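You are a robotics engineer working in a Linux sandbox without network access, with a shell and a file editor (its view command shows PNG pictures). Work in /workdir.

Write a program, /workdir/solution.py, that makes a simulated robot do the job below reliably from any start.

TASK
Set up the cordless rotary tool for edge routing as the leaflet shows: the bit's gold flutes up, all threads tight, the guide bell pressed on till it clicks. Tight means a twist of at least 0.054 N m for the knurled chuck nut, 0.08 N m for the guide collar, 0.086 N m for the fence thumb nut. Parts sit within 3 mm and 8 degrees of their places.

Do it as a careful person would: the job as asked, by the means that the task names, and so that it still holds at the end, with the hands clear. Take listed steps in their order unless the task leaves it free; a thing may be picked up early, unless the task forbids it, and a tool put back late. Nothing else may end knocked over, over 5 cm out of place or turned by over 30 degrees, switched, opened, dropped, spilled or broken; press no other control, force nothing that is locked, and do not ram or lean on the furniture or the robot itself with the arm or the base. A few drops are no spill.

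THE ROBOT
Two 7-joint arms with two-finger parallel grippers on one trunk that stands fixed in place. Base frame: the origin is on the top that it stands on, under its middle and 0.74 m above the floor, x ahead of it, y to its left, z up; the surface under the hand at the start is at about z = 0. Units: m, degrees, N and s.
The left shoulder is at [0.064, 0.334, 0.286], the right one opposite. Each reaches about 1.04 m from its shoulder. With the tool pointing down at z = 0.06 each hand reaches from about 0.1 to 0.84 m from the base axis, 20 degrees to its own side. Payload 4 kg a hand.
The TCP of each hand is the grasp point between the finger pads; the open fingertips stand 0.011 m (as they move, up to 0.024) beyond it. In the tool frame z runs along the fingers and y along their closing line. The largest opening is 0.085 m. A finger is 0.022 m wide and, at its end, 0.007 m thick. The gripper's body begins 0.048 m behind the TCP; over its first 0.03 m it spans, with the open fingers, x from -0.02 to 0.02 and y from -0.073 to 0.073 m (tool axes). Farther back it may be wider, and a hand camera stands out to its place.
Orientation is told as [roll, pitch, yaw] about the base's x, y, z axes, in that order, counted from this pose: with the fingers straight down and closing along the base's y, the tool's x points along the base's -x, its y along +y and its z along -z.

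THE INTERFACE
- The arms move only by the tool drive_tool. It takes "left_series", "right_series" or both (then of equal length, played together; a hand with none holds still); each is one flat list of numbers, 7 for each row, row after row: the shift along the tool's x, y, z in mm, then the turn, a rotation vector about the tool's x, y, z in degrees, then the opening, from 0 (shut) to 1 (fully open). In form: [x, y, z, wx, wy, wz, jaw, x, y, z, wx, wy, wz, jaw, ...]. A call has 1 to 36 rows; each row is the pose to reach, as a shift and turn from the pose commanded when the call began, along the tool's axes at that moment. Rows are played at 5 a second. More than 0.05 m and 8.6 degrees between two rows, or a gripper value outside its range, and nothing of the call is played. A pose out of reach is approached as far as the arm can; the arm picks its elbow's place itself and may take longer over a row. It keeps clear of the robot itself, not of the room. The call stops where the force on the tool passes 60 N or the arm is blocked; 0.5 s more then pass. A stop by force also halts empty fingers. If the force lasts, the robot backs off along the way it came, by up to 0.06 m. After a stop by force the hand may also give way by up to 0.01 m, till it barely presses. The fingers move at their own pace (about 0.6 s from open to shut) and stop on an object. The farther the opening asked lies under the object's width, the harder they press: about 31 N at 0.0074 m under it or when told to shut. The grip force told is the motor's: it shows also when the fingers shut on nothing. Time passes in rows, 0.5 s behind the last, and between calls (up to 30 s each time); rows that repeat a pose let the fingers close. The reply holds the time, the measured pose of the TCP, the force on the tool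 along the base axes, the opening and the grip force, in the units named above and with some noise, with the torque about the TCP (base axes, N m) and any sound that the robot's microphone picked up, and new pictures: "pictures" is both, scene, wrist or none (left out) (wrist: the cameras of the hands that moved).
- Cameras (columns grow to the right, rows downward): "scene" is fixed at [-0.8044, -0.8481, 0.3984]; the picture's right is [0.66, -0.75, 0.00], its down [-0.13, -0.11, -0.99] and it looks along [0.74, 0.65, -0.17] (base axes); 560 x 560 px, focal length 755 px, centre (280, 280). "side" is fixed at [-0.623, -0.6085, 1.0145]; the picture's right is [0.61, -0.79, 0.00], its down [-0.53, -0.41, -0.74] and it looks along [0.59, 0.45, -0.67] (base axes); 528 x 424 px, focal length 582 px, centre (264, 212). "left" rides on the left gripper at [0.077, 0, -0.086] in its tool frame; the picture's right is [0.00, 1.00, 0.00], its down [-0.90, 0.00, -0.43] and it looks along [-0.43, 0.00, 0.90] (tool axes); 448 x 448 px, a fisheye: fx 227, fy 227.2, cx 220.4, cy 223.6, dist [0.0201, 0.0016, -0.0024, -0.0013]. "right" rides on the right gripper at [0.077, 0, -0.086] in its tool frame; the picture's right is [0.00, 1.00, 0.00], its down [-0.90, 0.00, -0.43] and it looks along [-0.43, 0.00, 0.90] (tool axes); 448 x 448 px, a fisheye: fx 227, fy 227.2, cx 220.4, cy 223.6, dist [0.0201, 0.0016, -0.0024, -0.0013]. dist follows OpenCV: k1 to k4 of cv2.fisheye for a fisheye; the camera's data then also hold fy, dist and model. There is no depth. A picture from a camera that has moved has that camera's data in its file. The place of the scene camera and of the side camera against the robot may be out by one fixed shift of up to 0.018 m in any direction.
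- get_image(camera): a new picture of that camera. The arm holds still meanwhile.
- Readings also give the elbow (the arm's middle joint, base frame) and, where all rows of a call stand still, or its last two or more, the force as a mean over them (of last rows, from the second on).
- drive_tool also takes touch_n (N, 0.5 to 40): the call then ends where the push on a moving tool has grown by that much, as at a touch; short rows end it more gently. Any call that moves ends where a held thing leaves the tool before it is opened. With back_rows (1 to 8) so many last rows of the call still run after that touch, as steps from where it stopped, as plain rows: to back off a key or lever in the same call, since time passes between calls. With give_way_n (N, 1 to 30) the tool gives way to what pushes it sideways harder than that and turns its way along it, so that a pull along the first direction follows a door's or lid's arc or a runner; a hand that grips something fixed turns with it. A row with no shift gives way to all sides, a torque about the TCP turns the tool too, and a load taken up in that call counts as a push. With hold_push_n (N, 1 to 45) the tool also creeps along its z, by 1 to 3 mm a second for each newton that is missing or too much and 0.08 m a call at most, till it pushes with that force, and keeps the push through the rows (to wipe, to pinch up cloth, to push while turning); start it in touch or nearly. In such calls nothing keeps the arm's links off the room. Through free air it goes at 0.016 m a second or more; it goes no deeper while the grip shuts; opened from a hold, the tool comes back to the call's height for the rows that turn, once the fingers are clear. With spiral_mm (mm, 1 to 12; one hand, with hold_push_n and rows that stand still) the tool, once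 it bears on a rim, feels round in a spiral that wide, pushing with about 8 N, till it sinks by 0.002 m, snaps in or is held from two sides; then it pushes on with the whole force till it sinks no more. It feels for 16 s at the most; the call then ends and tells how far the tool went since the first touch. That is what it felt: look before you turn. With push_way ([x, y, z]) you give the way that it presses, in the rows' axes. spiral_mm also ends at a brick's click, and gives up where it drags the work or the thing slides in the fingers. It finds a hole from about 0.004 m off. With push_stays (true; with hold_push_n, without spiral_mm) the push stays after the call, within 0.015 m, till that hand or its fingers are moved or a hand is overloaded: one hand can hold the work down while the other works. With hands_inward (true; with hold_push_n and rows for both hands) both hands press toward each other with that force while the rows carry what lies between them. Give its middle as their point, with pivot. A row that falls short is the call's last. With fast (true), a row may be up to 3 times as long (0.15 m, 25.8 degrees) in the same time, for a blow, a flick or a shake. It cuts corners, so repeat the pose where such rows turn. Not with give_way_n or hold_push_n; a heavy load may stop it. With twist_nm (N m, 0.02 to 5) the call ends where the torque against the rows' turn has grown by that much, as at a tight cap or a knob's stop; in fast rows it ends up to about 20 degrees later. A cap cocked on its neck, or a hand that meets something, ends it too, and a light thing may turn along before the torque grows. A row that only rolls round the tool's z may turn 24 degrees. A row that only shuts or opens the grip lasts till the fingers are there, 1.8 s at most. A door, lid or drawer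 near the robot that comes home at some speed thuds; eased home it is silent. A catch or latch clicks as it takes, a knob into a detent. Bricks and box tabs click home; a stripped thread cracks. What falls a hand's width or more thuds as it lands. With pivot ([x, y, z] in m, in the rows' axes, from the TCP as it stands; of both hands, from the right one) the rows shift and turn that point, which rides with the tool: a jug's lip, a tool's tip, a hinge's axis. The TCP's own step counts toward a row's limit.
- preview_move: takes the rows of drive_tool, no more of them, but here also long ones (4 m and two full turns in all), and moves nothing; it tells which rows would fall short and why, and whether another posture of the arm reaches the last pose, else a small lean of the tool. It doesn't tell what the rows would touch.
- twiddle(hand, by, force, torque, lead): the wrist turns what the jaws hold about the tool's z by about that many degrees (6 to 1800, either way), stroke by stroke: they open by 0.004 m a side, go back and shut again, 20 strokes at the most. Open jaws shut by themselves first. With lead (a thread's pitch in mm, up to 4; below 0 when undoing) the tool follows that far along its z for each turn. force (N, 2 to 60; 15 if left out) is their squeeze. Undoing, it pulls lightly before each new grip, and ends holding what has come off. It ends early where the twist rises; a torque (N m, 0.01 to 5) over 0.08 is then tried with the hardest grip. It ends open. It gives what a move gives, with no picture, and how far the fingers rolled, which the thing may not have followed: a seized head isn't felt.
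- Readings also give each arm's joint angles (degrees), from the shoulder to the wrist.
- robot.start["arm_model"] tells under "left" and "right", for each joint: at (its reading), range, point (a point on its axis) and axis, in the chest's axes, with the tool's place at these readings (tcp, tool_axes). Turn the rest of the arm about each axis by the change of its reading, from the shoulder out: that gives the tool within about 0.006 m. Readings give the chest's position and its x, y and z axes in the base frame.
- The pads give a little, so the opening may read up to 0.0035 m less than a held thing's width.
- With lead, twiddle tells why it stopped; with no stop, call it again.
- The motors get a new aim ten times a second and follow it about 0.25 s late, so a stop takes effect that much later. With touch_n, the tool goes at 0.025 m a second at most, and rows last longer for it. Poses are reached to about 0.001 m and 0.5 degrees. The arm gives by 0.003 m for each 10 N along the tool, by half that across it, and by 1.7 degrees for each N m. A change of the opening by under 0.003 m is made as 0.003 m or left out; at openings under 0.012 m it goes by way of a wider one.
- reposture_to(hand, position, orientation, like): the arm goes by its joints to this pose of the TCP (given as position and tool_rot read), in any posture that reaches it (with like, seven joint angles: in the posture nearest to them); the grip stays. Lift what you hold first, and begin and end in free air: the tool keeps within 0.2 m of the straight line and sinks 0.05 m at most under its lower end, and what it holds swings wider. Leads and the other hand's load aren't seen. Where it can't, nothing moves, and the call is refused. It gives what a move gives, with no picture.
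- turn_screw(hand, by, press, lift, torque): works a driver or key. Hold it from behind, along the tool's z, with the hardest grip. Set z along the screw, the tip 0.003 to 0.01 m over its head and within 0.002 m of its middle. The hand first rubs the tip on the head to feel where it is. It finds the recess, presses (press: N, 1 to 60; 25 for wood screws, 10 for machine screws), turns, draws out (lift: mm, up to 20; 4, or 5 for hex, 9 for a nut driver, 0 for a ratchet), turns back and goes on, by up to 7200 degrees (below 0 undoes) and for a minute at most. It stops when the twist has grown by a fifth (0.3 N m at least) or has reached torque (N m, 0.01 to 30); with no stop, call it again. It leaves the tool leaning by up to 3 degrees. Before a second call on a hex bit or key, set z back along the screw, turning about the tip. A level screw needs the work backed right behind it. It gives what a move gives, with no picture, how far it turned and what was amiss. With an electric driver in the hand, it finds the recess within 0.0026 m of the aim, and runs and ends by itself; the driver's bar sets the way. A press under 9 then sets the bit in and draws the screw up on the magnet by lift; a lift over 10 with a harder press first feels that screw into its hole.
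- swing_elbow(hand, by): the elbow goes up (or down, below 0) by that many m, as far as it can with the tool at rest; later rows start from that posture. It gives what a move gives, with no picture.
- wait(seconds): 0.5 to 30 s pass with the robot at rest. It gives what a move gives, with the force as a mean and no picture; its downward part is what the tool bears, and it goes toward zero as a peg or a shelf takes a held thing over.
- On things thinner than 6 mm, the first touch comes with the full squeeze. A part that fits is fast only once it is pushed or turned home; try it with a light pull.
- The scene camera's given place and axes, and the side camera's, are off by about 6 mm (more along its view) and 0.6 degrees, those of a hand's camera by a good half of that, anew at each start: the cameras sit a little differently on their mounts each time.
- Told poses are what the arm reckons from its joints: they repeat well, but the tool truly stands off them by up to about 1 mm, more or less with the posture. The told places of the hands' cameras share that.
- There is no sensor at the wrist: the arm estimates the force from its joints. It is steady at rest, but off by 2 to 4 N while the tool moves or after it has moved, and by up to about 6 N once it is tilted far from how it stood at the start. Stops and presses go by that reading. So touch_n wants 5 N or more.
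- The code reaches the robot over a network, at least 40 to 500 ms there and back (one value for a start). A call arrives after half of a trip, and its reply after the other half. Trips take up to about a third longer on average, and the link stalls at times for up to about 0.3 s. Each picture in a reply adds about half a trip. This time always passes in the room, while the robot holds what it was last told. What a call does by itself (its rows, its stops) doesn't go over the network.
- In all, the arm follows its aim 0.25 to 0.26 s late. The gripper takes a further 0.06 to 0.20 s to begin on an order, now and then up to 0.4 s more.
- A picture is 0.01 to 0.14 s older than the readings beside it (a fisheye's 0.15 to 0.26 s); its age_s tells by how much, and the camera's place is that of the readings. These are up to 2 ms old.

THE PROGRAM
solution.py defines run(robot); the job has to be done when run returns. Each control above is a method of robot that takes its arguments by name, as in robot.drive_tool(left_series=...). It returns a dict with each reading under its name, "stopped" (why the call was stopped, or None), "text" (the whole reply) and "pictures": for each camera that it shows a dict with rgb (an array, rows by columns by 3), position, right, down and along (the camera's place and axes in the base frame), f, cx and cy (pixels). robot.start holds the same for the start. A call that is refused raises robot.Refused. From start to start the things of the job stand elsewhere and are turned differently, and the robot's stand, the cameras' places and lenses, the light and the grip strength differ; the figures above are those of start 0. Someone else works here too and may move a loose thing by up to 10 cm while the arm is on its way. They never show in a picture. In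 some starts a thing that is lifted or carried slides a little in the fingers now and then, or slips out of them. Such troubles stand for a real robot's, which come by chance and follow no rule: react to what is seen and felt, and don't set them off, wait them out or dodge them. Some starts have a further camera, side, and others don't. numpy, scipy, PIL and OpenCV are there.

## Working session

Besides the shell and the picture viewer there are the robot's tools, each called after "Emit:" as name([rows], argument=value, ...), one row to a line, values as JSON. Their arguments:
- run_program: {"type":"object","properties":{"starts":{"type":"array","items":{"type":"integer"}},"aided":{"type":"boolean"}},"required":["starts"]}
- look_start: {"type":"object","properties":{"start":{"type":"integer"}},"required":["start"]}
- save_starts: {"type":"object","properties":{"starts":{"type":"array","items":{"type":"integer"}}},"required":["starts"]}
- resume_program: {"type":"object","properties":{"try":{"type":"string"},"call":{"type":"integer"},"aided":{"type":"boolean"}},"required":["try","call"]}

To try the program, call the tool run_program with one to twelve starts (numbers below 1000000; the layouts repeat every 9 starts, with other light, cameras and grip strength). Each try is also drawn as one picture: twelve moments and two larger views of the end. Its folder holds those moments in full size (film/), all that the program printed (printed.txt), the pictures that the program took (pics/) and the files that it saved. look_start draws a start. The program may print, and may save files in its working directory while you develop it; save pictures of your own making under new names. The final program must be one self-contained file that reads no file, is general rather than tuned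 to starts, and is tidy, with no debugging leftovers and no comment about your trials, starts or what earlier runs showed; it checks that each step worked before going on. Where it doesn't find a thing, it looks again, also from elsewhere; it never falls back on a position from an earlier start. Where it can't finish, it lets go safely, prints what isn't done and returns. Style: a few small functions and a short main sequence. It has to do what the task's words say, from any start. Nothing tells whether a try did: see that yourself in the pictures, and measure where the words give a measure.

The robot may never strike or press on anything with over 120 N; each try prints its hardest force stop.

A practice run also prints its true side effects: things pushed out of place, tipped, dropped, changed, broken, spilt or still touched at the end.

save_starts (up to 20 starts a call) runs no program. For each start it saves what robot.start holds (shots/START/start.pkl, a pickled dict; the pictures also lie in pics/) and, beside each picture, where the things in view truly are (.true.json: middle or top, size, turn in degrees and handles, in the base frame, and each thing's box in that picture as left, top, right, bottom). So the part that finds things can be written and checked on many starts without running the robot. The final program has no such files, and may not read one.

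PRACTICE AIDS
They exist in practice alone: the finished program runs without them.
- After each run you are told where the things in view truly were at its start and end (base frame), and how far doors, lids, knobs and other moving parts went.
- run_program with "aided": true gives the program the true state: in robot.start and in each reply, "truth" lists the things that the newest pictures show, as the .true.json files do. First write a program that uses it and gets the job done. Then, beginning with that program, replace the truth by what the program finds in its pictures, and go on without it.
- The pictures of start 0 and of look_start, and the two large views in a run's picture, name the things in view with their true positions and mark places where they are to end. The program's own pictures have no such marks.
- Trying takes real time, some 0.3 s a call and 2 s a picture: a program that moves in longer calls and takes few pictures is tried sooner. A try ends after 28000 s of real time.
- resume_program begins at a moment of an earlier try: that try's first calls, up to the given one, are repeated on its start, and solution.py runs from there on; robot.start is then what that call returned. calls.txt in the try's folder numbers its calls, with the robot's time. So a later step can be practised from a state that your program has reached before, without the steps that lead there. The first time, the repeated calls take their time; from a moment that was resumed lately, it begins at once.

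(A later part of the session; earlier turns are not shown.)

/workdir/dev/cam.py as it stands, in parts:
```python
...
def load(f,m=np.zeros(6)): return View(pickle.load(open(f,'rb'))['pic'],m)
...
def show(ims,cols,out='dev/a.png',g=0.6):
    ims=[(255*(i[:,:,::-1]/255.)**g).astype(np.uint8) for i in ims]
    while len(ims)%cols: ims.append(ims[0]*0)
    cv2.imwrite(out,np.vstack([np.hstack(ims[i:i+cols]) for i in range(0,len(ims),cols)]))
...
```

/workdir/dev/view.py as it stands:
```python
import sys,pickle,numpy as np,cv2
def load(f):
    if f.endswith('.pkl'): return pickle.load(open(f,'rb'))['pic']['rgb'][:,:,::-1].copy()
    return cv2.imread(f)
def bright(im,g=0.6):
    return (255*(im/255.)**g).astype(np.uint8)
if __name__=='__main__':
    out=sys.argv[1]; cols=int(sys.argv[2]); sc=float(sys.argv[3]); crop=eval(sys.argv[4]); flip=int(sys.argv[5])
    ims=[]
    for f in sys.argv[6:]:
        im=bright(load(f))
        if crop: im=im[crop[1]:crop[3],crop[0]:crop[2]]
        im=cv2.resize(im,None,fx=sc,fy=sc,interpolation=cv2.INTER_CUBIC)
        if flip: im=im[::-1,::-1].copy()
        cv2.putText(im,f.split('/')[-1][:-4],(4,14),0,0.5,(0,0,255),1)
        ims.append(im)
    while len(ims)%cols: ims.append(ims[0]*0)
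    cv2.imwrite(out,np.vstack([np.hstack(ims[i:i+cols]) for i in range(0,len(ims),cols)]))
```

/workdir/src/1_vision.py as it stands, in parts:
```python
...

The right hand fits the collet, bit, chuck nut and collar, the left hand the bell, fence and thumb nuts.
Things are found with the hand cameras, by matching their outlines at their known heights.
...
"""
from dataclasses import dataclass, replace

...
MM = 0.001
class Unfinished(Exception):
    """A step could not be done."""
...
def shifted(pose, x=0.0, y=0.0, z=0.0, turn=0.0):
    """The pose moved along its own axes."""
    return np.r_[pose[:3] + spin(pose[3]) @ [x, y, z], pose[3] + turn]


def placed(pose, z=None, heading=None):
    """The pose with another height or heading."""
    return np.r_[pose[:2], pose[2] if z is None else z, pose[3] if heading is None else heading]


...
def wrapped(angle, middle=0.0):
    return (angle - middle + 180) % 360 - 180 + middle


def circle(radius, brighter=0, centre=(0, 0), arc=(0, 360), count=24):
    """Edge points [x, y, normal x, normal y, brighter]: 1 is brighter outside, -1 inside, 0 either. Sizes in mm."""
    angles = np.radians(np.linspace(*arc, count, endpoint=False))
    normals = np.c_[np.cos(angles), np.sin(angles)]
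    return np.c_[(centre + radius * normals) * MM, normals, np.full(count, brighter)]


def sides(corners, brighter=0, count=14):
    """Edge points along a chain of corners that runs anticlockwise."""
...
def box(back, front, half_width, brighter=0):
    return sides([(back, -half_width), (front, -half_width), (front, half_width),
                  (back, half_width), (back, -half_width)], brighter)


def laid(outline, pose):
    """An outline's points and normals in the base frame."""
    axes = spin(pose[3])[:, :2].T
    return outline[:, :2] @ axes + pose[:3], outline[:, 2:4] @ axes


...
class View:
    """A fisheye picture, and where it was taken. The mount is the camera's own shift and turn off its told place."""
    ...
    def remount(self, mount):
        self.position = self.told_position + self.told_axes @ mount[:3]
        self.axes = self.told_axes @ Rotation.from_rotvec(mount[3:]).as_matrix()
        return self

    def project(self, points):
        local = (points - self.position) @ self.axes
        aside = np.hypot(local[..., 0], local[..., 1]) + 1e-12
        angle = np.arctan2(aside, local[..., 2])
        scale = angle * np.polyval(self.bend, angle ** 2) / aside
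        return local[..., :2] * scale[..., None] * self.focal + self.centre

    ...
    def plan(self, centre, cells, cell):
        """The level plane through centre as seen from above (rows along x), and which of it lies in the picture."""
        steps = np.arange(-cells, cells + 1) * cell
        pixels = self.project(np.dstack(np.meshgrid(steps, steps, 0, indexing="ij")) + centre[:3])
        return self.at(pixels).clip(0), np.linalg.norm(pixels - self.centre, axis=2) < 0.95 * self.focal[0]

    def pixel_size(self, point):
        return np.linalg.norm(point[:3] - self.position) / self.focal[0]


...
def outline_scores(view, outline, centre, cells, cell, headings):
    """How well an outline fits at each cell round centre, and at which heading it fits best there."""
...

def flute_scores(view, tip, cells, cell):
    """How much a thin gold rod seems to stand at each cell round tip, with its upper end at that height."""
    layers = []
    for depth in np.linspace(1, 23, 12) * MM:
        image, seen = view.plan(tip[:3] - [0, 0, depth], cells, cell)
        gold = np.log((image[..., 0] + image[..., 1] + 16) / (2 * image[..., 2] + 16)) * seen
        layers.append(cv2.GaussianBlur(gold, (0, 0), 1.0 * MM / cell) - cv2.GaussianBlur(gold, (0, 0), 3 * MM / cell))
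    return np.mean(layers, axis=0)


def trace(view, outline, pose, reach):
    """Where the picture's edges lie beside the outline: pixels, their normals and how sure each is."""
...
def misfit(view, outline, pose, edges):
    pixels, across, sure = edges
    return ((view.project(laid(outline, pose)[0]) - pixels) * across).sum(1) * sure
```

```bash
cd /workdir; cat > src/2_parts.py <<'E'


# ---------------------------------------------------------------- the parts

@dataclass(frozen=True)
class Part:
    name: str
    outline: object       # of its top face; None for the bit, which is told by its flutes
    height: float         # of that face above its foot
    width: float = 0.0    # between the fingers
    reach: float = 0.0    # height of the TCP above that face when gripping
    least: float = 0.6    # score from which it counts as seen
    turns: bool = False   # whether its heading matters
    gold: bool = False


def rings(hole, rim, brighter=0):
    return np.vstack([circle(hole, 1), circle(rim, brighter)])


STAND = Part("tool stand", np.vstack([box(-42.5, 42.5, 42.5), box(-23, 23, 23, 1)]), 46 * MM, least=0.4, turns=True)
RACK = Part("rack", box(-85, 85, 20, -1), 12 * MM, turns=True)
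SHAFT = Part("tool shaft", rings(2.7, 4.1, -1), 167 * MM)
COLLET = Part("collet", rings(1.8, 3.5), 20 * MM, 7 * MM, 17 * MM, gold=True)
BIT = Part("bit", None, 58 * MM, 3.2 * MM, -8 * MM, least=0.15)
CHUCK_NUT = Part("chuck nut", rings(1.7, 5.9), 22 * MM, 15 * MM, 13 * MM)
CHUCK_TOP = replace(CHUCK_NUT, outline=circle(5.9, -1, count=36))
COLLAR = Part("guide collar", rings(10, 13.6), 33 * MM, 30 * MM, 7 * MM, least=0.5)
BELL = Part("guide bell", np.vstack([circle(29, arc=(55, 310), count=32), circle(19, count=32),
                                     sides([(21, -29), (56, -29), (56, 29), (21, 29)])]),
            53 * MM, 58 * MM, 8 * MM, least=0.45, turns=True)
FENCE = Part("fence", np.vstack([circle(2.45, 1, (13, side), count=12) for side in (-20, 20)] + [box(-19, 24, 29, -1)]),
             10 * MM, 58 * MM, 11 * MM, turns=True)
THUMB_NUT = Part("thumb nut", rings(2, 7.6), 14 * MM, 16 * MM, 15 * MM, gold=True)


def spot(views, part, guess, reach, turn=10):
    """The best place for a part near guess that all views agree on, and its score."""
    radius = 0 if part.outline is None else np.linalg.norm(part.outline[:, :2], axis=1).max()
    cell = max(0.5 * min(view.pixel_size(guess) for view in views), radius / 45)
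    cells = int(reach / cell) + 1
    headings = guess[3] + (np.arange(-turn, turn + 1, 3) if part.turns else np.zeros(1))
    maps = []
    for view in views:
        if part.outline is None:
            scores = flute_scores(view, guess, cells, cell)
            best = np.full_like(scores, guess[3])
        else:
            scores, best = outline_scores(view, part.outline, guess, cells, cell, headings)
        if part.gold:
            scores = scores - paleness(view, guess, cells, cell, radius)
        maps.append(scores)
    agreed = np.min([cv2.dilate(scores, np.ones((3, 3))) for scores in maps], axis=0)
    index = np.unravel_index(np.argmax(agreed + np.mean(maps, axis=0)), agreed.shape)
    return np.r_[guess[:2] + (np.array(index) - cells) * cell, guess[2], best[index]], agreed[index]


def sight(view, part, guess, reach):
    """A part's pose as one view shows it, fitted to its edges, or None where it isn't seen."""
    pose, score = spot([view], part, guess, reach)
    if score < part.least:
        return None
    free = np.eye(4)[:4 if part.turns else 2] * [MM, MM, MM, 1]
    for search in (2.5, 1.8, 1.3):
        edges = trace(view, part.outline, pose, search)
        step = least_squares(lambda x: misfit(view, part.outline, pose + x @ free, edges),
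                             np.zeros(len(free)), loss="cauchy", f_scale=0.4).x
        pose = pose + step @ free
    return pose


def cross_flutes(views, guess):
    """Where the bit stands, from views of two sides, or None where it isn't seen."""
    cell, cells = 0.1 * MM, 140
    maps = np.array([flute_scores(view, guess, cells, cell)[90:-90, 90:-90] for view in views])
    row, column = np.unravel_index(np.argmax(maps.sum(0)), maps.shape[1:])
    if maps[:, row, column].min() < BIT.least:
        return None
    return guess + np.r_[(row - 50) * cell, (column - 50) * cell, 0, 0]
E
python3 - <<'E'
s=open('/workdir/src/1_vision.py').read()
s=s.replace('''        gold = np.log((image[..., 0] + image[..., 1] + 16) / (2 * image[..., 2] + 16)) * seen
''','''        gold = goldness(image) * seen
''')
s=s.replace('''def flute_scores(''','''def goldness(image):
    return np.log((image[..., 0] + image[..., 1] + 16) / (2 * image[..., 2] + 16))


def paleness(view, centre, cells, cell, radius):
    """A penalty for each cell round centre where a disc is no more golden than its surroundings."""
    margin = int(6 * radius / cell)
    gold = goldness(view.plan(centre, cells + margin, cell)[0])
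    excess = cv2.GaussianBlur(gold, (0, 0), 0.6 * radius / cell) - cv2.GaussianBlur(gold, (0, 0), 3 * radius / cell)
    return np.clip(0.5 - 5 * excess[margin:-margin, margin:-margin], 0, 1)


def flute_scores(''')
open('/workdir/src/1_vision.py','w').write(s)
E
cat > src/3_hand.py <<'E'


# ---------------------------------------------------------------- the hands

FULL_OPENING = 0.085
TRAVEL_Z = 0.29        # TCP height at which any held part clears the finished tool
HOVER_Z = 0.09         # TCP height at which open fingers clear every loose part
TOUCH_N = 8
POINTING_DOWN = np.diag([1.0, -1.0, -1.0])


def tool_axes(heading, lean):
    """The hand's axes; a positive lean tips the wrist toward the camera's side."""
    return Rotation.from_euler("ZY", [heading, lean], degrees=True).as_matrix() @ POINTING_DOWN


class Hand:
    def __init__(self, robot, side):
        self.robot, self.side = robot, side
        self.sign = 1 if side == "left" else -1
        self.ahead = -80 * self.sign     # the heading in the middle of the wrist's range
        self.mount = np.zeros(6)
        self.mount_weight = np.diag(1 / np.array([0.003, 0.003, 0.004, 0.006, 0.006, 0.006]))
        self.read(robot.start)
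        self.jaw = FULL_OPENING
        self.resume()

    def read(self, reply):
        self.text, self.stopped = reply["text"], reply["stopped"]
        self.position = np.array(reply[f"{self.side}_position"])
        turn = Rotation.from_euler("xyz", reply[f"{self.side}_tool_rot"], degrees=True)
        self.axes = turn.as_matrix() @ tool_axes(180, 0)
        self.width = reply[f"{self.side}_grip_width"]

    def resume(self):
        """Takes the measured pose as the commanded one, as the robot does after a stop."""
        heading = wrapped(np.degrees(np.arctan2(self.axes[1, 0], self.axes[0, 0])), self.ahead)
        self.aim = np.r_[self.position, heading, -np.degrees(np.arcsin(self.axes[2, 0]))]
        self.aim_axes = self.axes

    def stations(self, start, pose, lean, stride, swing):
        goal = np.r_[pose[:3], wrapped(pose[3], self.ahead), lean]
        count = max(np.linalg.norm(goal[:3] - start[:3]) / stride, np.linalg.norm(goal[3:] - start[3:]) / swing, 1)
        return list(np.linspace(start, goal, int(np.ceil(count)) + 1)[1:])

    def series(self, stations, jaw):
        rows = [[*self.aim_axes.T @ (station[:3] - self.aim[:3]) / MM,
                 *Rotation.from_matrix(self.aim_axes.T @ tool_axes(*station[3:])).as_rotvec(degrees=True),
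                 min(jaw / FULL_OPENING, 1)] for station in stations]
        return {f"{self.side}_series": np.ravel(rows).tolist()}

    def play(self, stations, **options):
        """Drives through the stations; False where the robot stopped on the way."""
        for first in range(0, len(stations), 20):
            chunk = stations[first:first + 20]
            self.read(self.robot.drive_tool(**self.series(chunk, self.jaw), **options))
            if self.stopped:
                self.resume()
                return False
            self.aim, self.aim_axes = chunk[-1], tool_axes(*chunk[-1][3:])
        return True

    def move(self, pose, lean=0.0, stride=0.03):
        """Goes straight to a pose through free air; False where it fell short or was stopped."""
        arrived = self.play(self.stations(self.aim, pose, lean, stride, 8))
        if arrived and np.linalg.norm(self.position - self.aim[:3]) < 3 * MM:
            return True
        self.resume()
        return False

    def go(self, pose, lean=0.0, stride=0.03):
        if not (self.move(pose, lean, stride) or self.move(pose, lean, stride)):
            raise Unfinished(f"the {self.side} hand could not get to its place")

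    def rise(self, height=TRAVEL_Z, stride=0.03):
        """Backs off along the fingers, up to a height."""
        if self.aim[2] < height - MM:
            self.go(backed_off(self.aim, self.aim[4], height), self.aim[4], stride)

    def travel(self, pose, lean=0.0):
        """Goes up, across, and down along the fingers."""
        self.rise()
        self.go(backed_off(pose, lean, max(TRAVEL_Z, pose[2])), lean)
        if pose[2] < TRAVEL_Z:
            self.go(pose, lean)

    def can_reach(self, pose, lean, jaw):
        entry = self.stations(self.aim, backed_off(pose, lean, TRAVEL_Z), lean, 0.1, 45)
        reply = self.robot.preview_move(**self.series(entry + self.stations(entry[-1], pose, lean, 0.07, 45), jaw))
        return "row" not in str(reply.get(f"{self.side} hand would fall short"))

    def grip(self, opening):
        self.jaw = opening
        self.play([self.aim] * 2)

    def settle(self, point, pose, lean=0.0):
        """Brings a point that rides with the tool to a pose. The joints stick, so each correction comes from above."""
        aim = np.r_[pose[:3] - tool_axes(pose[3], lean) @ point, pose[3]]
        self.go(aim, lean, stride=0.015)
        for _ in range(4):
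            miss = pose[:3] - self.position - self.axes @ point
            if np.linalg.norm(miss[:2]) < 0.25 * MM:
                return
            aim[:2] += 0.8 * miss[:2]
            self.play([np.r_[shifted(aim, z=rise)[:3], self.aim[3:]] for rise in (3 * MM, 3 * MM, 1.5 * MM, 0)])

    def lower(self, distance):
        """Sinks until something is touched, by distance at the most."""
        goal = shifted(self.aim[:4], z=-distance)
        self.play(self.stations(self.aim, goal, self.aim[4], 1.5 * MM, 8), touch_n=TOUCH_N)

    def twiddle(self, by, torque, lead):
        """Screws the held part on; returns the degrees rolled and whether the torque was reached."""
        self.read(self.robot.twiddle(hand=self.side, by=by, force=15, torque=torque, lead=lead))
        self.resume()
        self.jaw = self.width
        rolled = re.search(r"fingers rolled: (-?[\d.]+)", self.text)
        return float(rolled[1]) if rolled else 0.0, "rose to the torque" in self.text

    def reposture(self, x, y, heading, like):
        position = [x, self.sign * y, 0.42]
        self.read(self.robot.reposture_to(hand=self.side, position=position,
                                          orientation=[0, 0, wrapped(heading + 180)], like=like))
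        self.resume()

    def make_ready(self):
        """Takes the elbow-up posture in front of the robot."""
        self.reposture(0.23, 0.16, -130 * self.sign, [45, -18, 0, 92, 0, 105, 85])

    def park(self):
        """Stretches out to the side, clear of the other arm's work."""
        self.reposture(0.06, 0.57, 0, [-90, -18, 0, 92, 0, 105, 90])
        self.go([0.06, self.sign * 0.75, 0.42, 0])

    def look(self):
        self.read(self.robot.wait(seconds=0.5))
        return View(self.robot.get_image(camera=self.side)["pictures"][self.side], self.mount)

    def triangulate(self, part, sightings, guess, slack):
        """A part's pose from several (view, pose) sightings. Each also improves what is known of the camera's mount."""
        marks = circle(25, count=4) if part.turns else circle(0, count=1)
        seen = [(view, view.project(laid(marks, pose)[0])) for view, pose in sightings]
        start = np.r_[self.mount, placed(sightings[-1][1], z=guess[2])]
        unit = np.r_[[MM] * 9, 1]

        def errors(x):
            mount, pose = np.split(start + x * unit, [6])
            pixels = [view.remount(mount).project(laid(marks, pose)[0]) - shown for view, shown in seen]
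            return np.r_[np.ravel(pixels) / (0.25 * len(marks) ** 0.5), self.mount_weight @ (mount - self.mount),
                         (pose[2] - guess[2]) / slack, x[9] / 30]

        fit = least_squares(errors, np.zeros(10))
        if np.abs(fit.fun).max() > 5:
            raise Unfinished(f"the views of the {part.name} disagree")
        spread = np.linalg.inv(fit.jac.T @ fit.jac)[:6, :6] * MM ** 2
        self.mount, pose = np.split(start + fit.x * unit, [6])
        self.mount_weight = np.linalg.cholesky(np.linalg.inv(spread)).T
        return pose


def backed_off(pose, lean, height):
    """The hand's pose drawn back along its fingers to a height."""
    back = height - pose[2]
    return shifted(np.array(pose[:4]), x=back * np.tan(np.radians(lean)), z=back)
E
sed -i 's/^from dataclasses import dataclass, replace/import re\nfrom dataclasses import dataclass, replace/' src/1_vision.py
cat > src/4_steps.py <<'E'


# ---------------------------------------------------------------- finding and measuring

def measure(hand, part, guess, stations, lean=0.0, reach=8 * MM, slack=0.7 * MM):
    """A part's exact pose, from close looks at it."""
    views = []
    for station in stations:
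        hand.go(station, lean)
        views.append(hand.look())
    if part is BIT:
        pose = cross_flutes(views, guess)
    else:
        sightings = [(view, sight(view, part, guess, reach)) for view in views]
        sightings = [sighting for sighting in sightings if sighting[1] is not None]
        pose = hand.triangulate(part, sightings, guess, slack) if len(sightings) >= min(2, len(views)) else None
    if pose is None:
        raise Unfinished(f"the {part.name} is not where it should be")
    return pose
E
cat > dev/build.sh <<'E'
#!/bin/bash
cd /workdir; cat src/[0-9]_*.py > solution.py; for f in "$@"; do cat $f >> solution.py; done; python3 -c "import ast;ast.parse(open('solution.py').read())"
E
chmod +x dev/build.sh
cat > dev/log.py <<'E'


import pickle as _pk, time as _time
np.set_printoptions(precision=2,suppress=True,linewidth=220)
def _mm(p): return None if p is None else np.array(p)*([1e3]*3+[1]*(len(p)-3))
_read=Hand.read
def _r(self,reply):
    _read(self,reply); self.reply=reply; self.q=reply[self.side+'_joint angles']; self.force=reply[self.side+'_contact_force']
    x=[l for l in reply['text'].split('\n') if l and not l.startswith(('left_','right_','chest','t:','left joints','right joints'))]
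    if x and hasattr(self,'aim'): print('    ! t=%.0f'%reply['t'],self.side[0],_mm(self.position),self.force,'w',self.width,' | '.join(x)[:260])
Hand.read=_r
def _wrap(owner,name,show):
    f=getattr(owner,name) if not isinstance(owner,dict) else owner[name]
    def g(*a,**k):
        r=f(*a,**k); show(r,*a,**k); return r
    if isinstance(owner,dict): owner[name]=g
    else: setattr(owner,name,g)
G=globals()
_wrap(G,'spot',lambda r,v,p,g,reach,turn=0:print('    spot',p.name,len(v),_mm(r[0]),'%.2f'%r[1]))
_wrap(G,'cross_flutes',lambda r,v,g:print('    flutes',_mm(r)))
_wrap(Hand,'triangulate',lambda r,h,p,s,g,sl:print('  tri',p.name,_mm(r),'guess',_mm(g),'mount',h.mount[:3]*1e3,np.degrees(h.mount[3:]),'each',*[_mm(x[1]) for x in s]))
_wrap(Hand,'settle',lambda r,h,pt,pose,lean=0:print('  settle',_mm(pose),'miss',(h.position+h.axes@pt-pose[:3])*1e3,'q',np.round(h.q).astype(int)))
_wrap(Hand,'lower',lambda r,h,d:print('  lower',_mm(h.position),h.force))
_wrap(Hand,'move',lambda r,h,pose,*a,**k:r or print('  SHORT',_mm(pose),_mm(h.position),h.q))
_wrap(Hand,'can_reach',lambda r,h,pose,lean,jaw:print('    reach',_mm(pose),lean,r))
_wrap(Hand,'grip',lambda r,h,o:o or print('  shut',h.width))
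def _save(name,*objs):
    _pk.dump([{k:v for k,v in o.__dict__.items() if k not in('robot','reply')} if isinstance(o,Hand) else o for o in objs],open(name+'.state','wb'))
def _load(f,*hands):
    s=_pk.load(open(f,'rb'))
    for h,d in zip(hands,s): h.__dict__.update(d)
    return s[len(hands):]
E
cat > dev/exp.py <<'E'


def run(robot):
    L=Hand(robot,'left'); L.mount=np.r_[np.array([-2.6,-4.35,6.06])*1e-3,np.radians([-.25,.16,.17])]; L.mount_weight*=4
    def take(part,pose,heading):
        L.grip(part.width+0.014); L.settle(np.zeros(3),placed(pose,pose[2]+part.reach,heading)); L.grip(0)
        pt=L.axes.T@(pose[:3]-L.position); print('hold',pt*1e3); pt[1]=0
        v=L.look(); r=sight(v,part,pose,0.004); print('ref',L.axes.T@(r[:3]-L.position)*1e3,r[3]-L.aim[3]); return pt
    def inhand(part,pt):
        v=L.look(); r=sight(v,part,np.r_[L.position+L.axes@pt,L.aim[3]],0.005); print('now',L.axes.T@(r[:3]-L.position)*1e3,r[3]-L.aim[3]); return v
    g=np.array([.125,-.05,.2065,-90]); L.travel(placed(shifted(g,0.02),0.26,-130))
    B=measure(L,BELL,g,[placed(shifted(g,0.02),0.26,h) for h in (-130,-55)],slack=0.002)
    g=np.array([.28,-.203,.01,-76]); L.travel(placed(g,HOVER_Z,-130))
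    F=measure(L,FENCE,g,[placed(g,HOVER_Z,h) for h in (-130,-76)])
    pt=take(FENCE,F,F[3]); goal=shifted(B,0.032,z=0.010)
    L.travel(shifted(goal,z=0.06)); v=inhand(FENCE,pt); print('bell now',_mm(sight(v,BELL,B,0.004)))
    L.settle(pt,shifted(goal,z=0.022)); L.lower(0.026); print('fence top',_mm(L.position+L.axes@pt)); L.look()
    L.grip(0.07); L.rise(0.26); L.grip(0.085)
    F=measure(L,FENCE,goal,[placed(goal,0.26,h) for h in (-130,-55)],slack=0.002)
    B2=measure(L,BELL,B,[placed(goal,0.26,-90)],slack=0.002)
    g=np.array([.093,-.186,.014,-90]); L.travel(placed(g,HOVER_Z,-130))
    N=measure(L,THUMB_NUT,g,[placed(g,HOVER_Z,h) for h in (-130,-60)])
    pt=take(THUMB_NUT,N,-60); goal=shifted(B,0.045,0.02,0.024)
    L.travel(shifted(goal,z=0.045)); inhand(THUMB_NUT,pt)
    L.settle(pt,shifted(goal,z=0.012)); L.lower(0.014); print('thumb top',_mm(L.position+L.axes@pt)); L.look()
    _save('a',L,B,F,goal,pt)
    for i in range(8):
        r=L.twiddle(360,0.1,0.7); print(r,_mm(L.position)); L.look()
        if r[1]: break
    _save('b',L,B,F,goal,pt)
E
dev/build.sh dev/log.py dev/exp.py
```

```text
(no output)
```

Emit:
resume_program(try="012_start17", call=452)

```text
start 17: the program crashed; ended at 692 s after 49 calls; force stops 0; side effects: none; picture: runs/013_start17/film.png
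truly, at the start (base frame, m): collet middle [0.155, 0.08, 0.023], turned -90.0 degrees; fluted trimming bit middle [0.155, 0.13, 0.041], turned -90.0 degrees; edge fence middle [0.28, -0.203, 0.009], turned -76.0 degrees; knurled chuck nut middle [0.148, 0.156, 0.023], turned -91.0 degrees; guide collar middle [0.055, 0.103, 0.017], turned -70.0 degrees; guide bell middle [0.178, -0.221, 0.036], turned -92.0 degrees; fence thumb nut middle [0.093, -0.186, 0.007], turned -108.0 degrees; fence thumb nut middle [-0.025, -0.122, 0.007], turned -112.0 degrees; edge guide leaflet middle [0.303, 0.159, 0.133], turned -96.0 degrees; cordless rotary tool middle [0.125, -0.05, 0.087], turned -90.0 degrees
truly, at the end (base frame, m): edge fence middle [0.126, -0.082, 0.215], turned -90.0 degrees; guide collar middle [0.125, -0.05, 0.158], turned 23.0 degrees; guide bell middle [0.125, -0.064, 0.189], turned -90.0 degrees; fence thumb nut middle [0.093, -0.186, 0.007], turned -108.0 degrees; fence thumb nut middle [-0.025, -0.122, 0.007], turned -112.0 degrees; cordless rotary tool middle [0.125, -0.05, 0.087], turned -90.0 degrees; edge guide leaflet middle [0.303, 0.159, 0.133], turned -96.0 degrees; new rubber drum middle [0.145, -0.91, 0.03], turned -90.0 degrees; sander leaflet middle [0.339, -0.65, 0.133], turned -90.0 degrees
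    spot guide bell 1 [126.36 -50.   206.5  -91.  ] 0.65
    spot guide bell 1 [126.36 -50.   206.5  -91.  ] 0.76
  tri guide bell [125.79 -49.96 206.67 -89.94] guess [125.  -50.  206.5 -90. ] mount [-2.55 -4.11  6.31] [-0.26  0.16  0.17] each [125.41 -50.57 207.32 -90.44] [125.97 -50.12 206.6  -89.44]
    spot fence 1 [ 281.58 -203.     10.    -77.  ] 0.99
    spot fence 1 [ 280.79 -202.21   10.    -77.  ] 0.99
  tri fence [ 280.61 -202.98   10.15  -76.43] guess [ 280. -203.   10.  -76.] mount [-2.47 -4.43  6.2 ] [-0.24  0.17  0.17] each [ 281.2  -202.63    9.62  -76.43] [ 280.39 -202.02    9.27  -76.43]
  settle [ 280.61 -202.98   21.15  -76.43] miss [-0.01  0.08  0.45] q [ 59  55 -16  77  16  50  -2]
  shut 0.058
hold [ 0.06 -0.05 11.35]
    spot fence 1 [ 281.4  -202.98   10.15  -77.43] 0.98
ref [ 0.02 -0.39 11.73] 0.2769306151991344
    spot fence 1 [126.14 -81.12 265.35 -87.94] 0.94
now [ 0.12 -0.21 11.42] 0.22431399105651906
    spot guide bell 1 [124.43 -51.32 206.67 -87.94] 0.29
bell now None
  settle [125.82 -81.96 238.67 -89.94] miss [0.62 0.35 0.38] q [ 61  20 -26  95   9  67   0]
    ! t=678 l [126.3 -82.1 227.8] [0.8, -2.3, 1.4] w 0.058 stopped in row 18 (left hand): the force on the tool changed by as much as was asked; the commanded pose now lies on the row's line, as far along as the tool got
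  lower [126.3 -82.1 227.8] [0.8, -2.3, 1.4]
fence top [126.24 -82.2  216.45]
    spot fence 1 [126.61 -82.75 216.67 -90.94] 0.91
    spot fence 1 [125.82 -84.33 216.67 -87.94] 0.75
  tri fence [126.81 -82.9  216.36 -89.79] guess [125.82 -81.96 216.67 -89.94] mount [-2.86 -4.17  6.75] [-0.23  0.18  0.19] each [126.37 -82.53 216.22 -89.93] [127.79 -84.91 219.24 -89.61]
    spot guide bell 1 [127.14 -48.61 206.67 -90.94] 0.40
Traceback (most recent call last):
  File "solution.py", line 495, in run
    B2=measure(L,BELL,B,[placed(goal,0.26,-90)],slack=0.002)
  File "solution.py", line 442, in measure
    raise Unfinished(f"the {part.name} is not where it should be")
<run_path>.Unfinished: the guide bell is not where it should be
```

```bash
cd /workdir; cat runs/013*/printed.txt | cut -c1-260
```

```text
    spot guide bell 1 [126.36 -50.   206.5  -91.  ] 0.65
    spot guide bell 1 [126.36 -50.   206.5  -91.  ] 0.76
  tri guide bell [125.79 -49.96 206.67 -89.94] guess [125.  -50.  206.5 -90. ] mount [-2.55 -4.11  6.31] [-0.26  0.16  0.17] each [125.41 -50.57 207.32 -90.44] [125.97 -50.12 206.6  -89.44]
    spot fence 1 [ 281.58 -203.     10.    -77.  ] 0.99
    spot fence 1 [ 280.79 -202.21   10.    -77.  ] 0.99
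  tri fence [ 280.61 -202.98   10.15  -76.43] guess [ 280. -203.   10.  -76.] mount [-2.47 -4.43  6.2 ] [-0.24  0.17  0.17] each [ 281.2  -202.63    9.62  -76.43] [ 280.39 -202.02    9.27  -76.43]
  settle [ 280.61 -202.98   21.15  -76.43] miss [-0.01  0.08  0.45] q [ 59  55 -16  77  16  50  -2]
  shut 0.058
hold [ 0.06 -0.05 11.35]
    spot fence 1 [ 281.4  -202.98   10.15  -77.43] 0.98
ref [ 0.02 -0.39 11.73] 0.2769306151991344
    spot fence 1 [126.14 -81.12 265.35 -87.94] 0.94
now [ 0.12 -0.21 11.42] 0.22431399105651906
    spot guide bell 1 [124.43 -51.32 206.67 -87.94] 0.29
bell now None
  settle [125.82 -81.96 238.67 -89.94] miss [0.62 0.35 0.38] q [ 61  20 -26  95   9  67   0]
    ! t=678 l [126.3 -82.1 227.8] [0.8, -2.3, 1.4] w 0.058 stopped in row 18 (left hand): the force on the tool changed by as much as was asked; the commanded pose now lies on the row's line, as far along as the tool got
  lower [126.3 -82.1 227.8] [0.8, -2.3, 1.4]
fence top [126.24 -82.2  216.45]
    spot fence 1 [126.61 -82.75 216.67 -90.94] 0.91
    spot fence 1 [125.82 -84.33 216.67 -87.94] 0.75
  tri fence [126.81 -82.9  216.36 -89.79] guess [125.82 -81.96 216.67 -89.94] mount [-2.86 -4.17  6.75] [-0.23  0.18  0.19] each [126.37 -82.53 216.22 -89.93] [127.79 -84.91 219.24 -89.61]
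    spot guide bell 1 [127.14 -48.61 206.67 -90.94] 0.40
Traceback (most recent call last):
  File "solution.py", line 495, in run
    B2=measure(L,BELL,B,[placed(goal,0.26,-90)],slack=0.002)
  File "solution.py", line 442, in measure
    raise Unfinished(f"the {part.name} is not where it should be")
<run_path>.Unfinished: the guide bell is not where it should be
```

```bash
cd /workdir; ls runs/013_start17/pics | grep png | tr '\n' ' '; tail -12 runs/013_start17/calls.txt; python3 dev/view.py dev/a.png 3 2.2 "(80,60,380,360)" 0 $(ls runs/013_start17/pics/*left.png | tail -6)
```

```text
501_left.png 507_left.png 510_left.png 517_left.png 520_left.png 526_left.png 531_left.png 539_left.png 546_left.png 549_left.png 552_left.png 490 680.2 s drive_tool
491 681.2 s drive_tool
492 682.4 s drive_tool
493 684.1 s drive_tool
494 685.2 s wait
495 685.5 s get_image
496 688.1 s drive_tool
497 689.2 s wait
498 689.3 s get_image
499 691.0 s drive_tool
500 692.1 s wait
501 692.2 s get_image
```

View /workdir/dev/a.png

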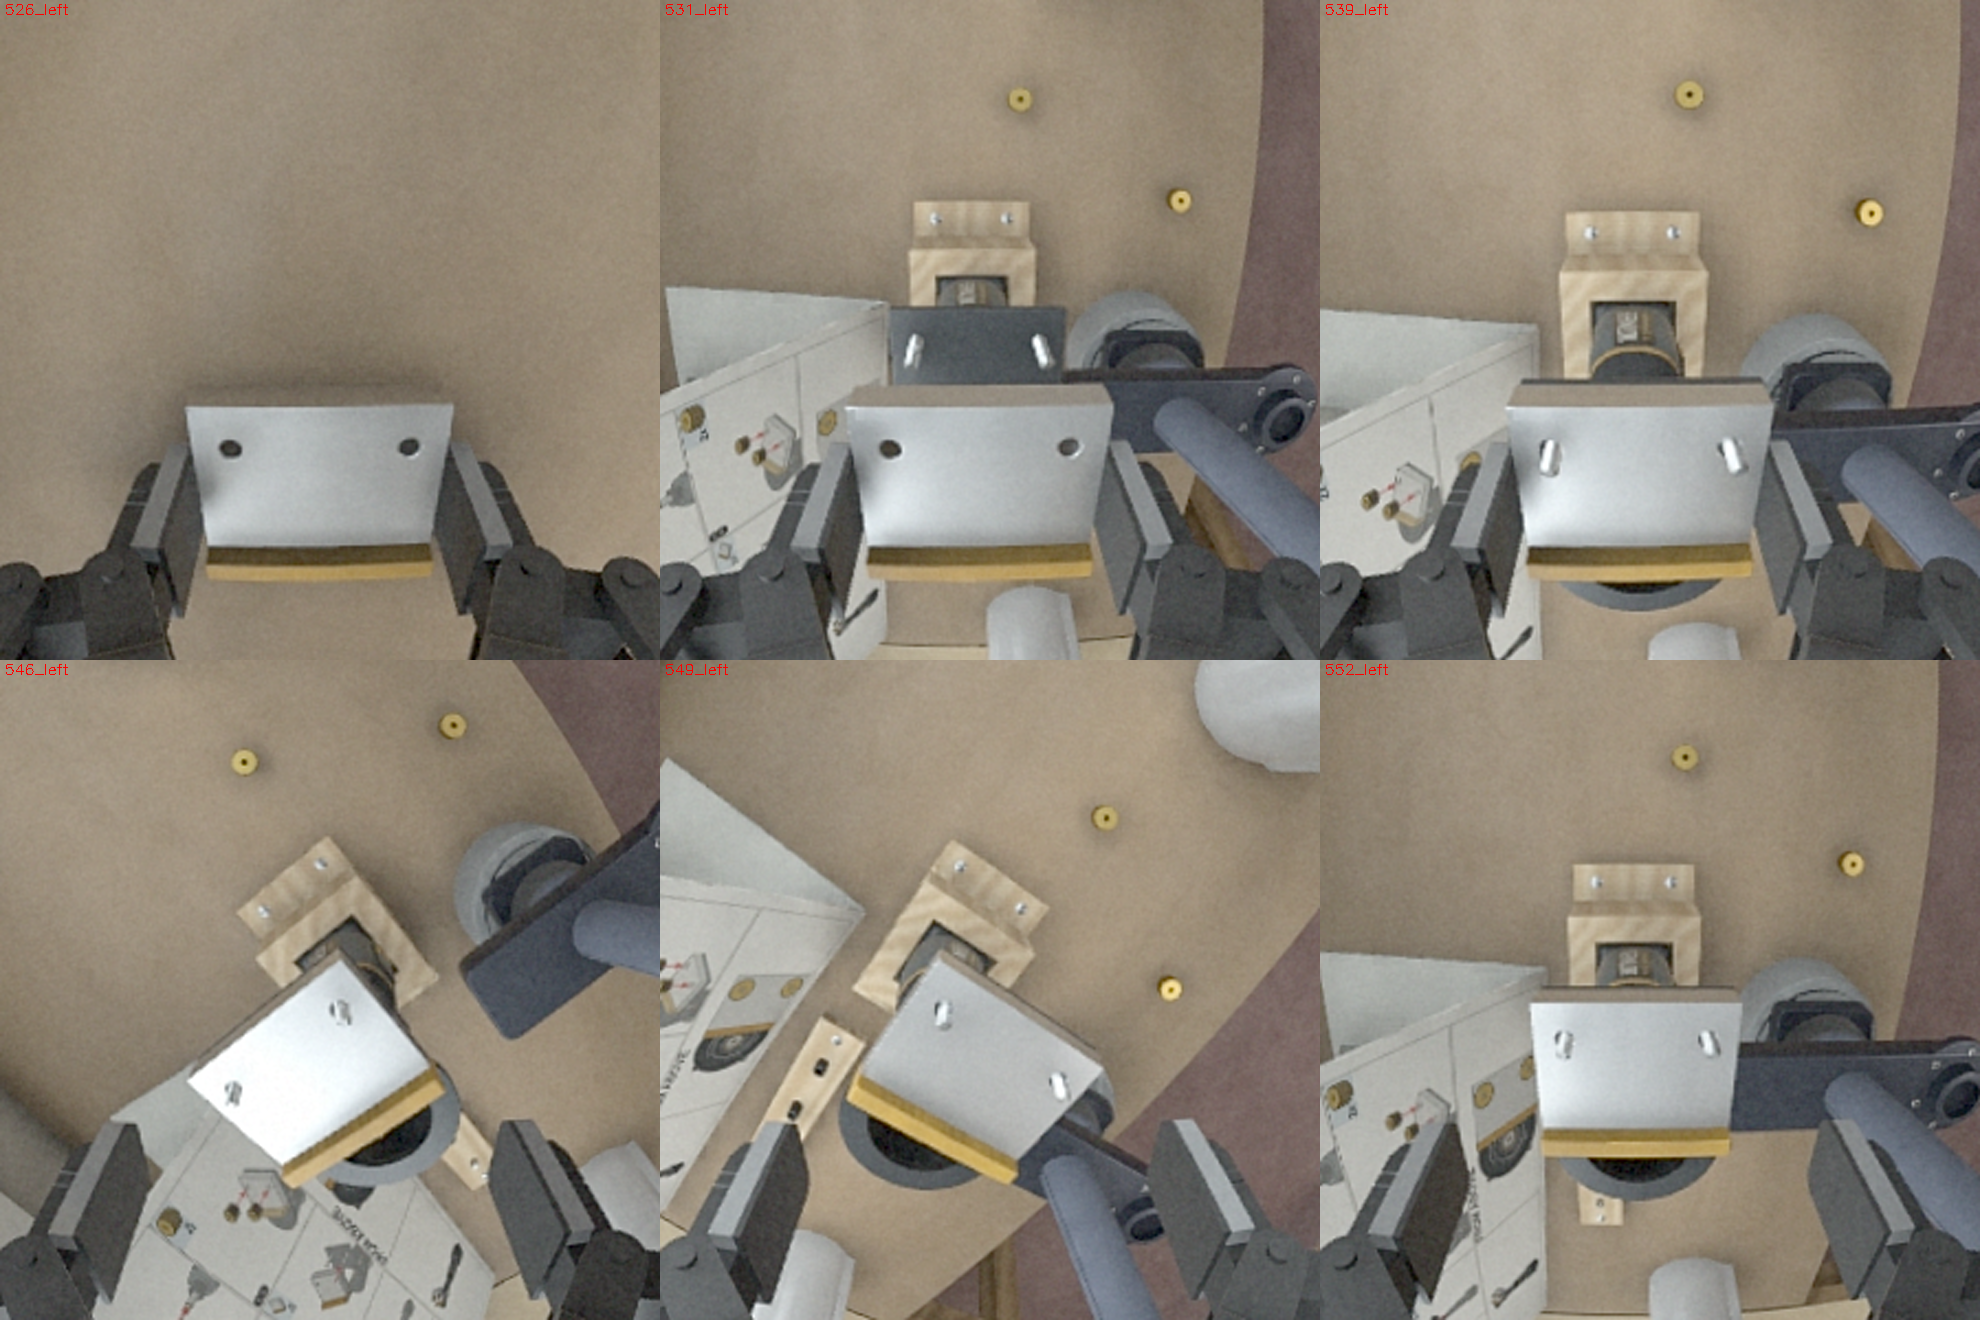

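```bash
cd /workdir; python3 - <<'E'
s=open('src/3_hand.py').read()
s=s.replace('''        goal = shifted(self.aim[:4], z=-distance)
        self.play(self.stations(self.aim, goal, self.aim[4], 1.5 * MM, 8), touch_n=TOUCH_N)
''','''        start, axes = self.aim, self.aim_axes
        if not self.play(self.stations(start, shifted(start, z=-distance), start[4], 1.5 * MM, 8), touch_n=TOUCH_N):
            self.aim, self.aim_axes = np.r_[start[:2], self.position[2], start[3:]], axes
''')
s=s.replace('''            if np.linalg.norm(miss[:2]) < 0.25 * MM:''','''            print('      miss',miss*1e3,self.q)
            if np.linalg.norm(miss[:2]) < 0.25 * MM:''')
open('src/3_hand.py','w').write(s)
E
cat > dev/exp.py <<'E'


def run(robot):
    L=Hand(robot,'left'); L.mount=np.r_[np.array([-2.47,-4.43,6.2])*1e-3,np.radians([-.24,.17,.17])]; L.mount_weight*=4
    def take(part,pose,heading):
        L.grip(part.width+0.010); L.settle(np.zeros(3),placed(pose,pose[2]+part.reach,heading)); L.grip(0)
        pt=L.axes.T@(pose[:3]-L.position); print('hold',pt*1e3); pt[1]=0
        v=L.look(); r=sight(v,part,pose,0.004); print('ref',L.axes.T@(r[:3]-L.position)*1e3,r[3]-L.aim[3]); return pt
    def inhand(part,pt):
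        v=L.look(); r=sight(v,part,np.r_[L.position+L.axes@pt,L.aim[3]],0.005); print('now',L.axes.T@(r[:3]-L.position)*1e3,r[3]-L.aim[3]); return v
    B=np.array([.12579,-.04996,.20667,-89.94])
    for side,g in ((1,[.093,-.186,.014,-90]),(-1,[-.025,-.122,.014,-90])):
        g=np.array(g); L.grip(0.085); L.travel(placed(g,HOVER_Z,-130))
        N=measure(L,THUMB_NUT,g,[placed(g,HOVER_Z,h) for h in (-130,-60)])
        pt=take(THUMB_NUT,N,-60); goal=shifted(B,0.045,0.02*side,0.024)
        L.travel(shifted(goal,z=0.045)); inhand(THUMB_NUT,pt)
        L.settle(pt,shifted(goal,z=0.012)); L.lower(0.014); print('thumb top',_mm(L.position+L.axes@pt)); L.look()
        if side==-1:
            L.grip(0.026); L.look(); 
        for i in range(8):
            r=L.twiddle(360,0.09,0.7); print(r,_mm(L.position))
            if r[1]: break
        L.rise(0.28); L.grip(0.085)
        N=measure(L,THUMB_NUT,goal,[placed(goal,0.27,h) for h in (-130,-55)],slack=0.003)
    _save('b',L,B)
    L.grip(0.026); L.go(placed(N,N[2]+0.015,-90))
    for tq in (0.09,0.12,0.16,0.2,0.3,0.45,0.7):
        r=L.twiddle(120,tq,0.7); print(tq,r,_mm(L.position),L.reply['left_wrist_torque'])
E
dev/build.sh dev/log.py dev/exp.py
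```

```text
(no output)
```

Emit:
resume_program(try="013_start17", call=501)

```text
start 17: the program ran to its end; ended at 1256 s after 103 calls; force stops 0; side effects: none; picture: runs/014_start17/film.png
truly, at the start (base frame, m): collet middle [0.155, 0.08, 0.023], turned -90.0 degrees; fluted trimming bit middle [0.155, 0.13, 0.041], turned -90.0 degrees; edge fence middle [0.28, -0.203, 0.009], turned -76.0 degrees; knurled chuck nut middle [0.148, 0.156, 0.023], turned -91.0 degrees; guide collar middle [0.055, 0.103, 0.017], turned -70.0 degrees; guide bell middle [0.178, -0.221, 0.036], turned -92.0 degrees; fence thumb nut middle [0.093, -0.186, 0.007], turned -108.0 degrees; fence thumb nut middle [-0.025, -0.122, 0.007], turned -112.0 degrees; edge guide leaflet middle [0.303, 0.159, 0.133], turned -96.0 degrees; cordless rotary tool middle [0.125, -0.05, 0.087], turned -90.0 degrees
truly, at the end (base frame, m): edge fence middle [0.122, -0.082, 0.215], turned -95.0 degrees; guide collar middle [0.125, -0.05, 0.158], turned 17.0 degrees; guide bell middle [0.124, -0.063, 0.189], turned -95.0 degrees; fence thumb nut middle [0.141, -0.097, 0.223], turned -86.0 degrees; fence thumb nut middle [0.101, -0.093, 0.223], turned 153.0 degrees; cordless rotary tool middle [0.125, -0.05, 0.087], turned -91.0 degrees; edge guide leaflet middle [0.303, 0.159, 0.133], turned -96.0 degrees; new rubber drum middle [0.145, -0.91, 0.03], turned -90.0 degrees; sander leaflet middle [0.339, -0.65, 0.133], turned -90.0 degrees
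-1.5, 0.4] w 0.0248 fingers rolled: 360.0 | strokes: 3
(360.0, False) [107.2 -94.5 249.9]
    ! t=1029 l [106.3 -93.5 251.1] [0.9, -4.0, 0.4] w 0.0245 fingers rolled: 360.0 | strokes: 3
(360.0, False) [106.3 -93.5 251.1]
    ! t=1060 l [106.5 -95.  251.5] [0.3, -3.0, -0.3] w 0.0245 fingers rolled: 360.0 | strokes: 3
(360.0, False) [106.5 -95.  251.5]
    ! t=1091 l [105.6 -94.5 251.6] [0.2, -3.2, -0.9] w 0.0239 fingers rolled: 360.0 | strokes: 3
(360.0, False) [105.6 -94.5 251.6]
    ! t=1122 l [105.1 -94.2 251.7] [-0.6, -1.6, -1.3] w 0.0239 fingers rolled: 360.0 | strokes: 3
(360.0, False) [105.1 -94.2 251.7]
    ! t=1160 l [105.1 -94.2 251.5] [1.0, -2.2, -0.4] w 0.0229 fingers rolled: 335.0 | strokes: 4 | stopped: the twist at the wrist rose to the torque asked for
(335.0, True) [105.1 -94.2 251.5]
    spot thumb nut 1 [105.52 -94.67 230.67 -89.94] 0.91
    spot thumb nut 1 [105.52 -94.67 230.67 -89.94] 0.89
  tri thumb nut [105.53 -94.8  230.72 -89.94] guess [105.84 -94.98 230.67 -89.94] mount [-2.45 -4.29  6.19] [-0.24  0.18  0.18] each [105.52 -94.7  230.67 -89.94] [105.48 -94.85 230.67 -89.94]
    ! t=1184 l [104.8 -94.3 246.2] [0.3, -3.7, 1.0] w 0.0239 fingers rolled: 2.0 | strokes: 2 | stopped: the twist at the wrist rose to the torque asked for
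0.09 (2.0, True) [104.8 -94.3 246.2] [0.41, 0.15, -0.16]
    ! t=1196 l [104.5 -94.4 246. ] [0.3, -2.2, -0.6] w 0.0239 fingers rolled: 2.0 | strokes: 2 | stopped: the twist at the wrist rose to the torque asked for
0.12 (2.0, True) [104.5 -94.4 246. ] [0.38, 0.2, -0.27]
    ! t=1207 l [104.4 -94.3 246. ] [1.3, -1.8, 0.0] w 0.0229 fingers rolled: 3.0 | strokes: 2 | stopped: the twist at the wrist rose to the torque asked for
0.16 (3.0, True) [104.4 -94.3 246. ] [0.41, 0.48, -0.08]
    ! t=1218 l [104.1 -93.8 246.2] [0.6, -2.3, -0.3] w 0.0229 fingers rolled: 2.0 | strokes: 2 | stopped: the twist at the wrist rose to the torque asked for
0.2 (2.0, True) [104.1 -93.8 246.2] [0.41, 0.06, -0.05]
    ! t=1230 l [103.7 -94.1 246.1] [0.2, -3.5, -0.2] w 0.0229 fingers rolled: 2.0 | strokes: 2 | stopped: the twist at the wrist rose to the torque asked for
0.3 (2.0, True) [103.7 -94.1 246.1] [0.48, -0.04, -0.07]
    ! t=1239 l [102.8 -94.3 246.5] [1.4, -3.4, -1.6] w 0.0229 fingers rolled: 120.0 | strokes: 2
0.45 (120.0, False) [102.8 -94.3 246.5] [0.56, 0.36, -0.18]
    ! t=1256 l [101.7 -93.  246.2] [0.6, -3.2, -0.5] w 0.0248 fingers rolled: 120.0 | strokes: 2
0.7 (120.0, False) [101.7 -93.  246.2] [0.47, 0.13, -0.1]
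```

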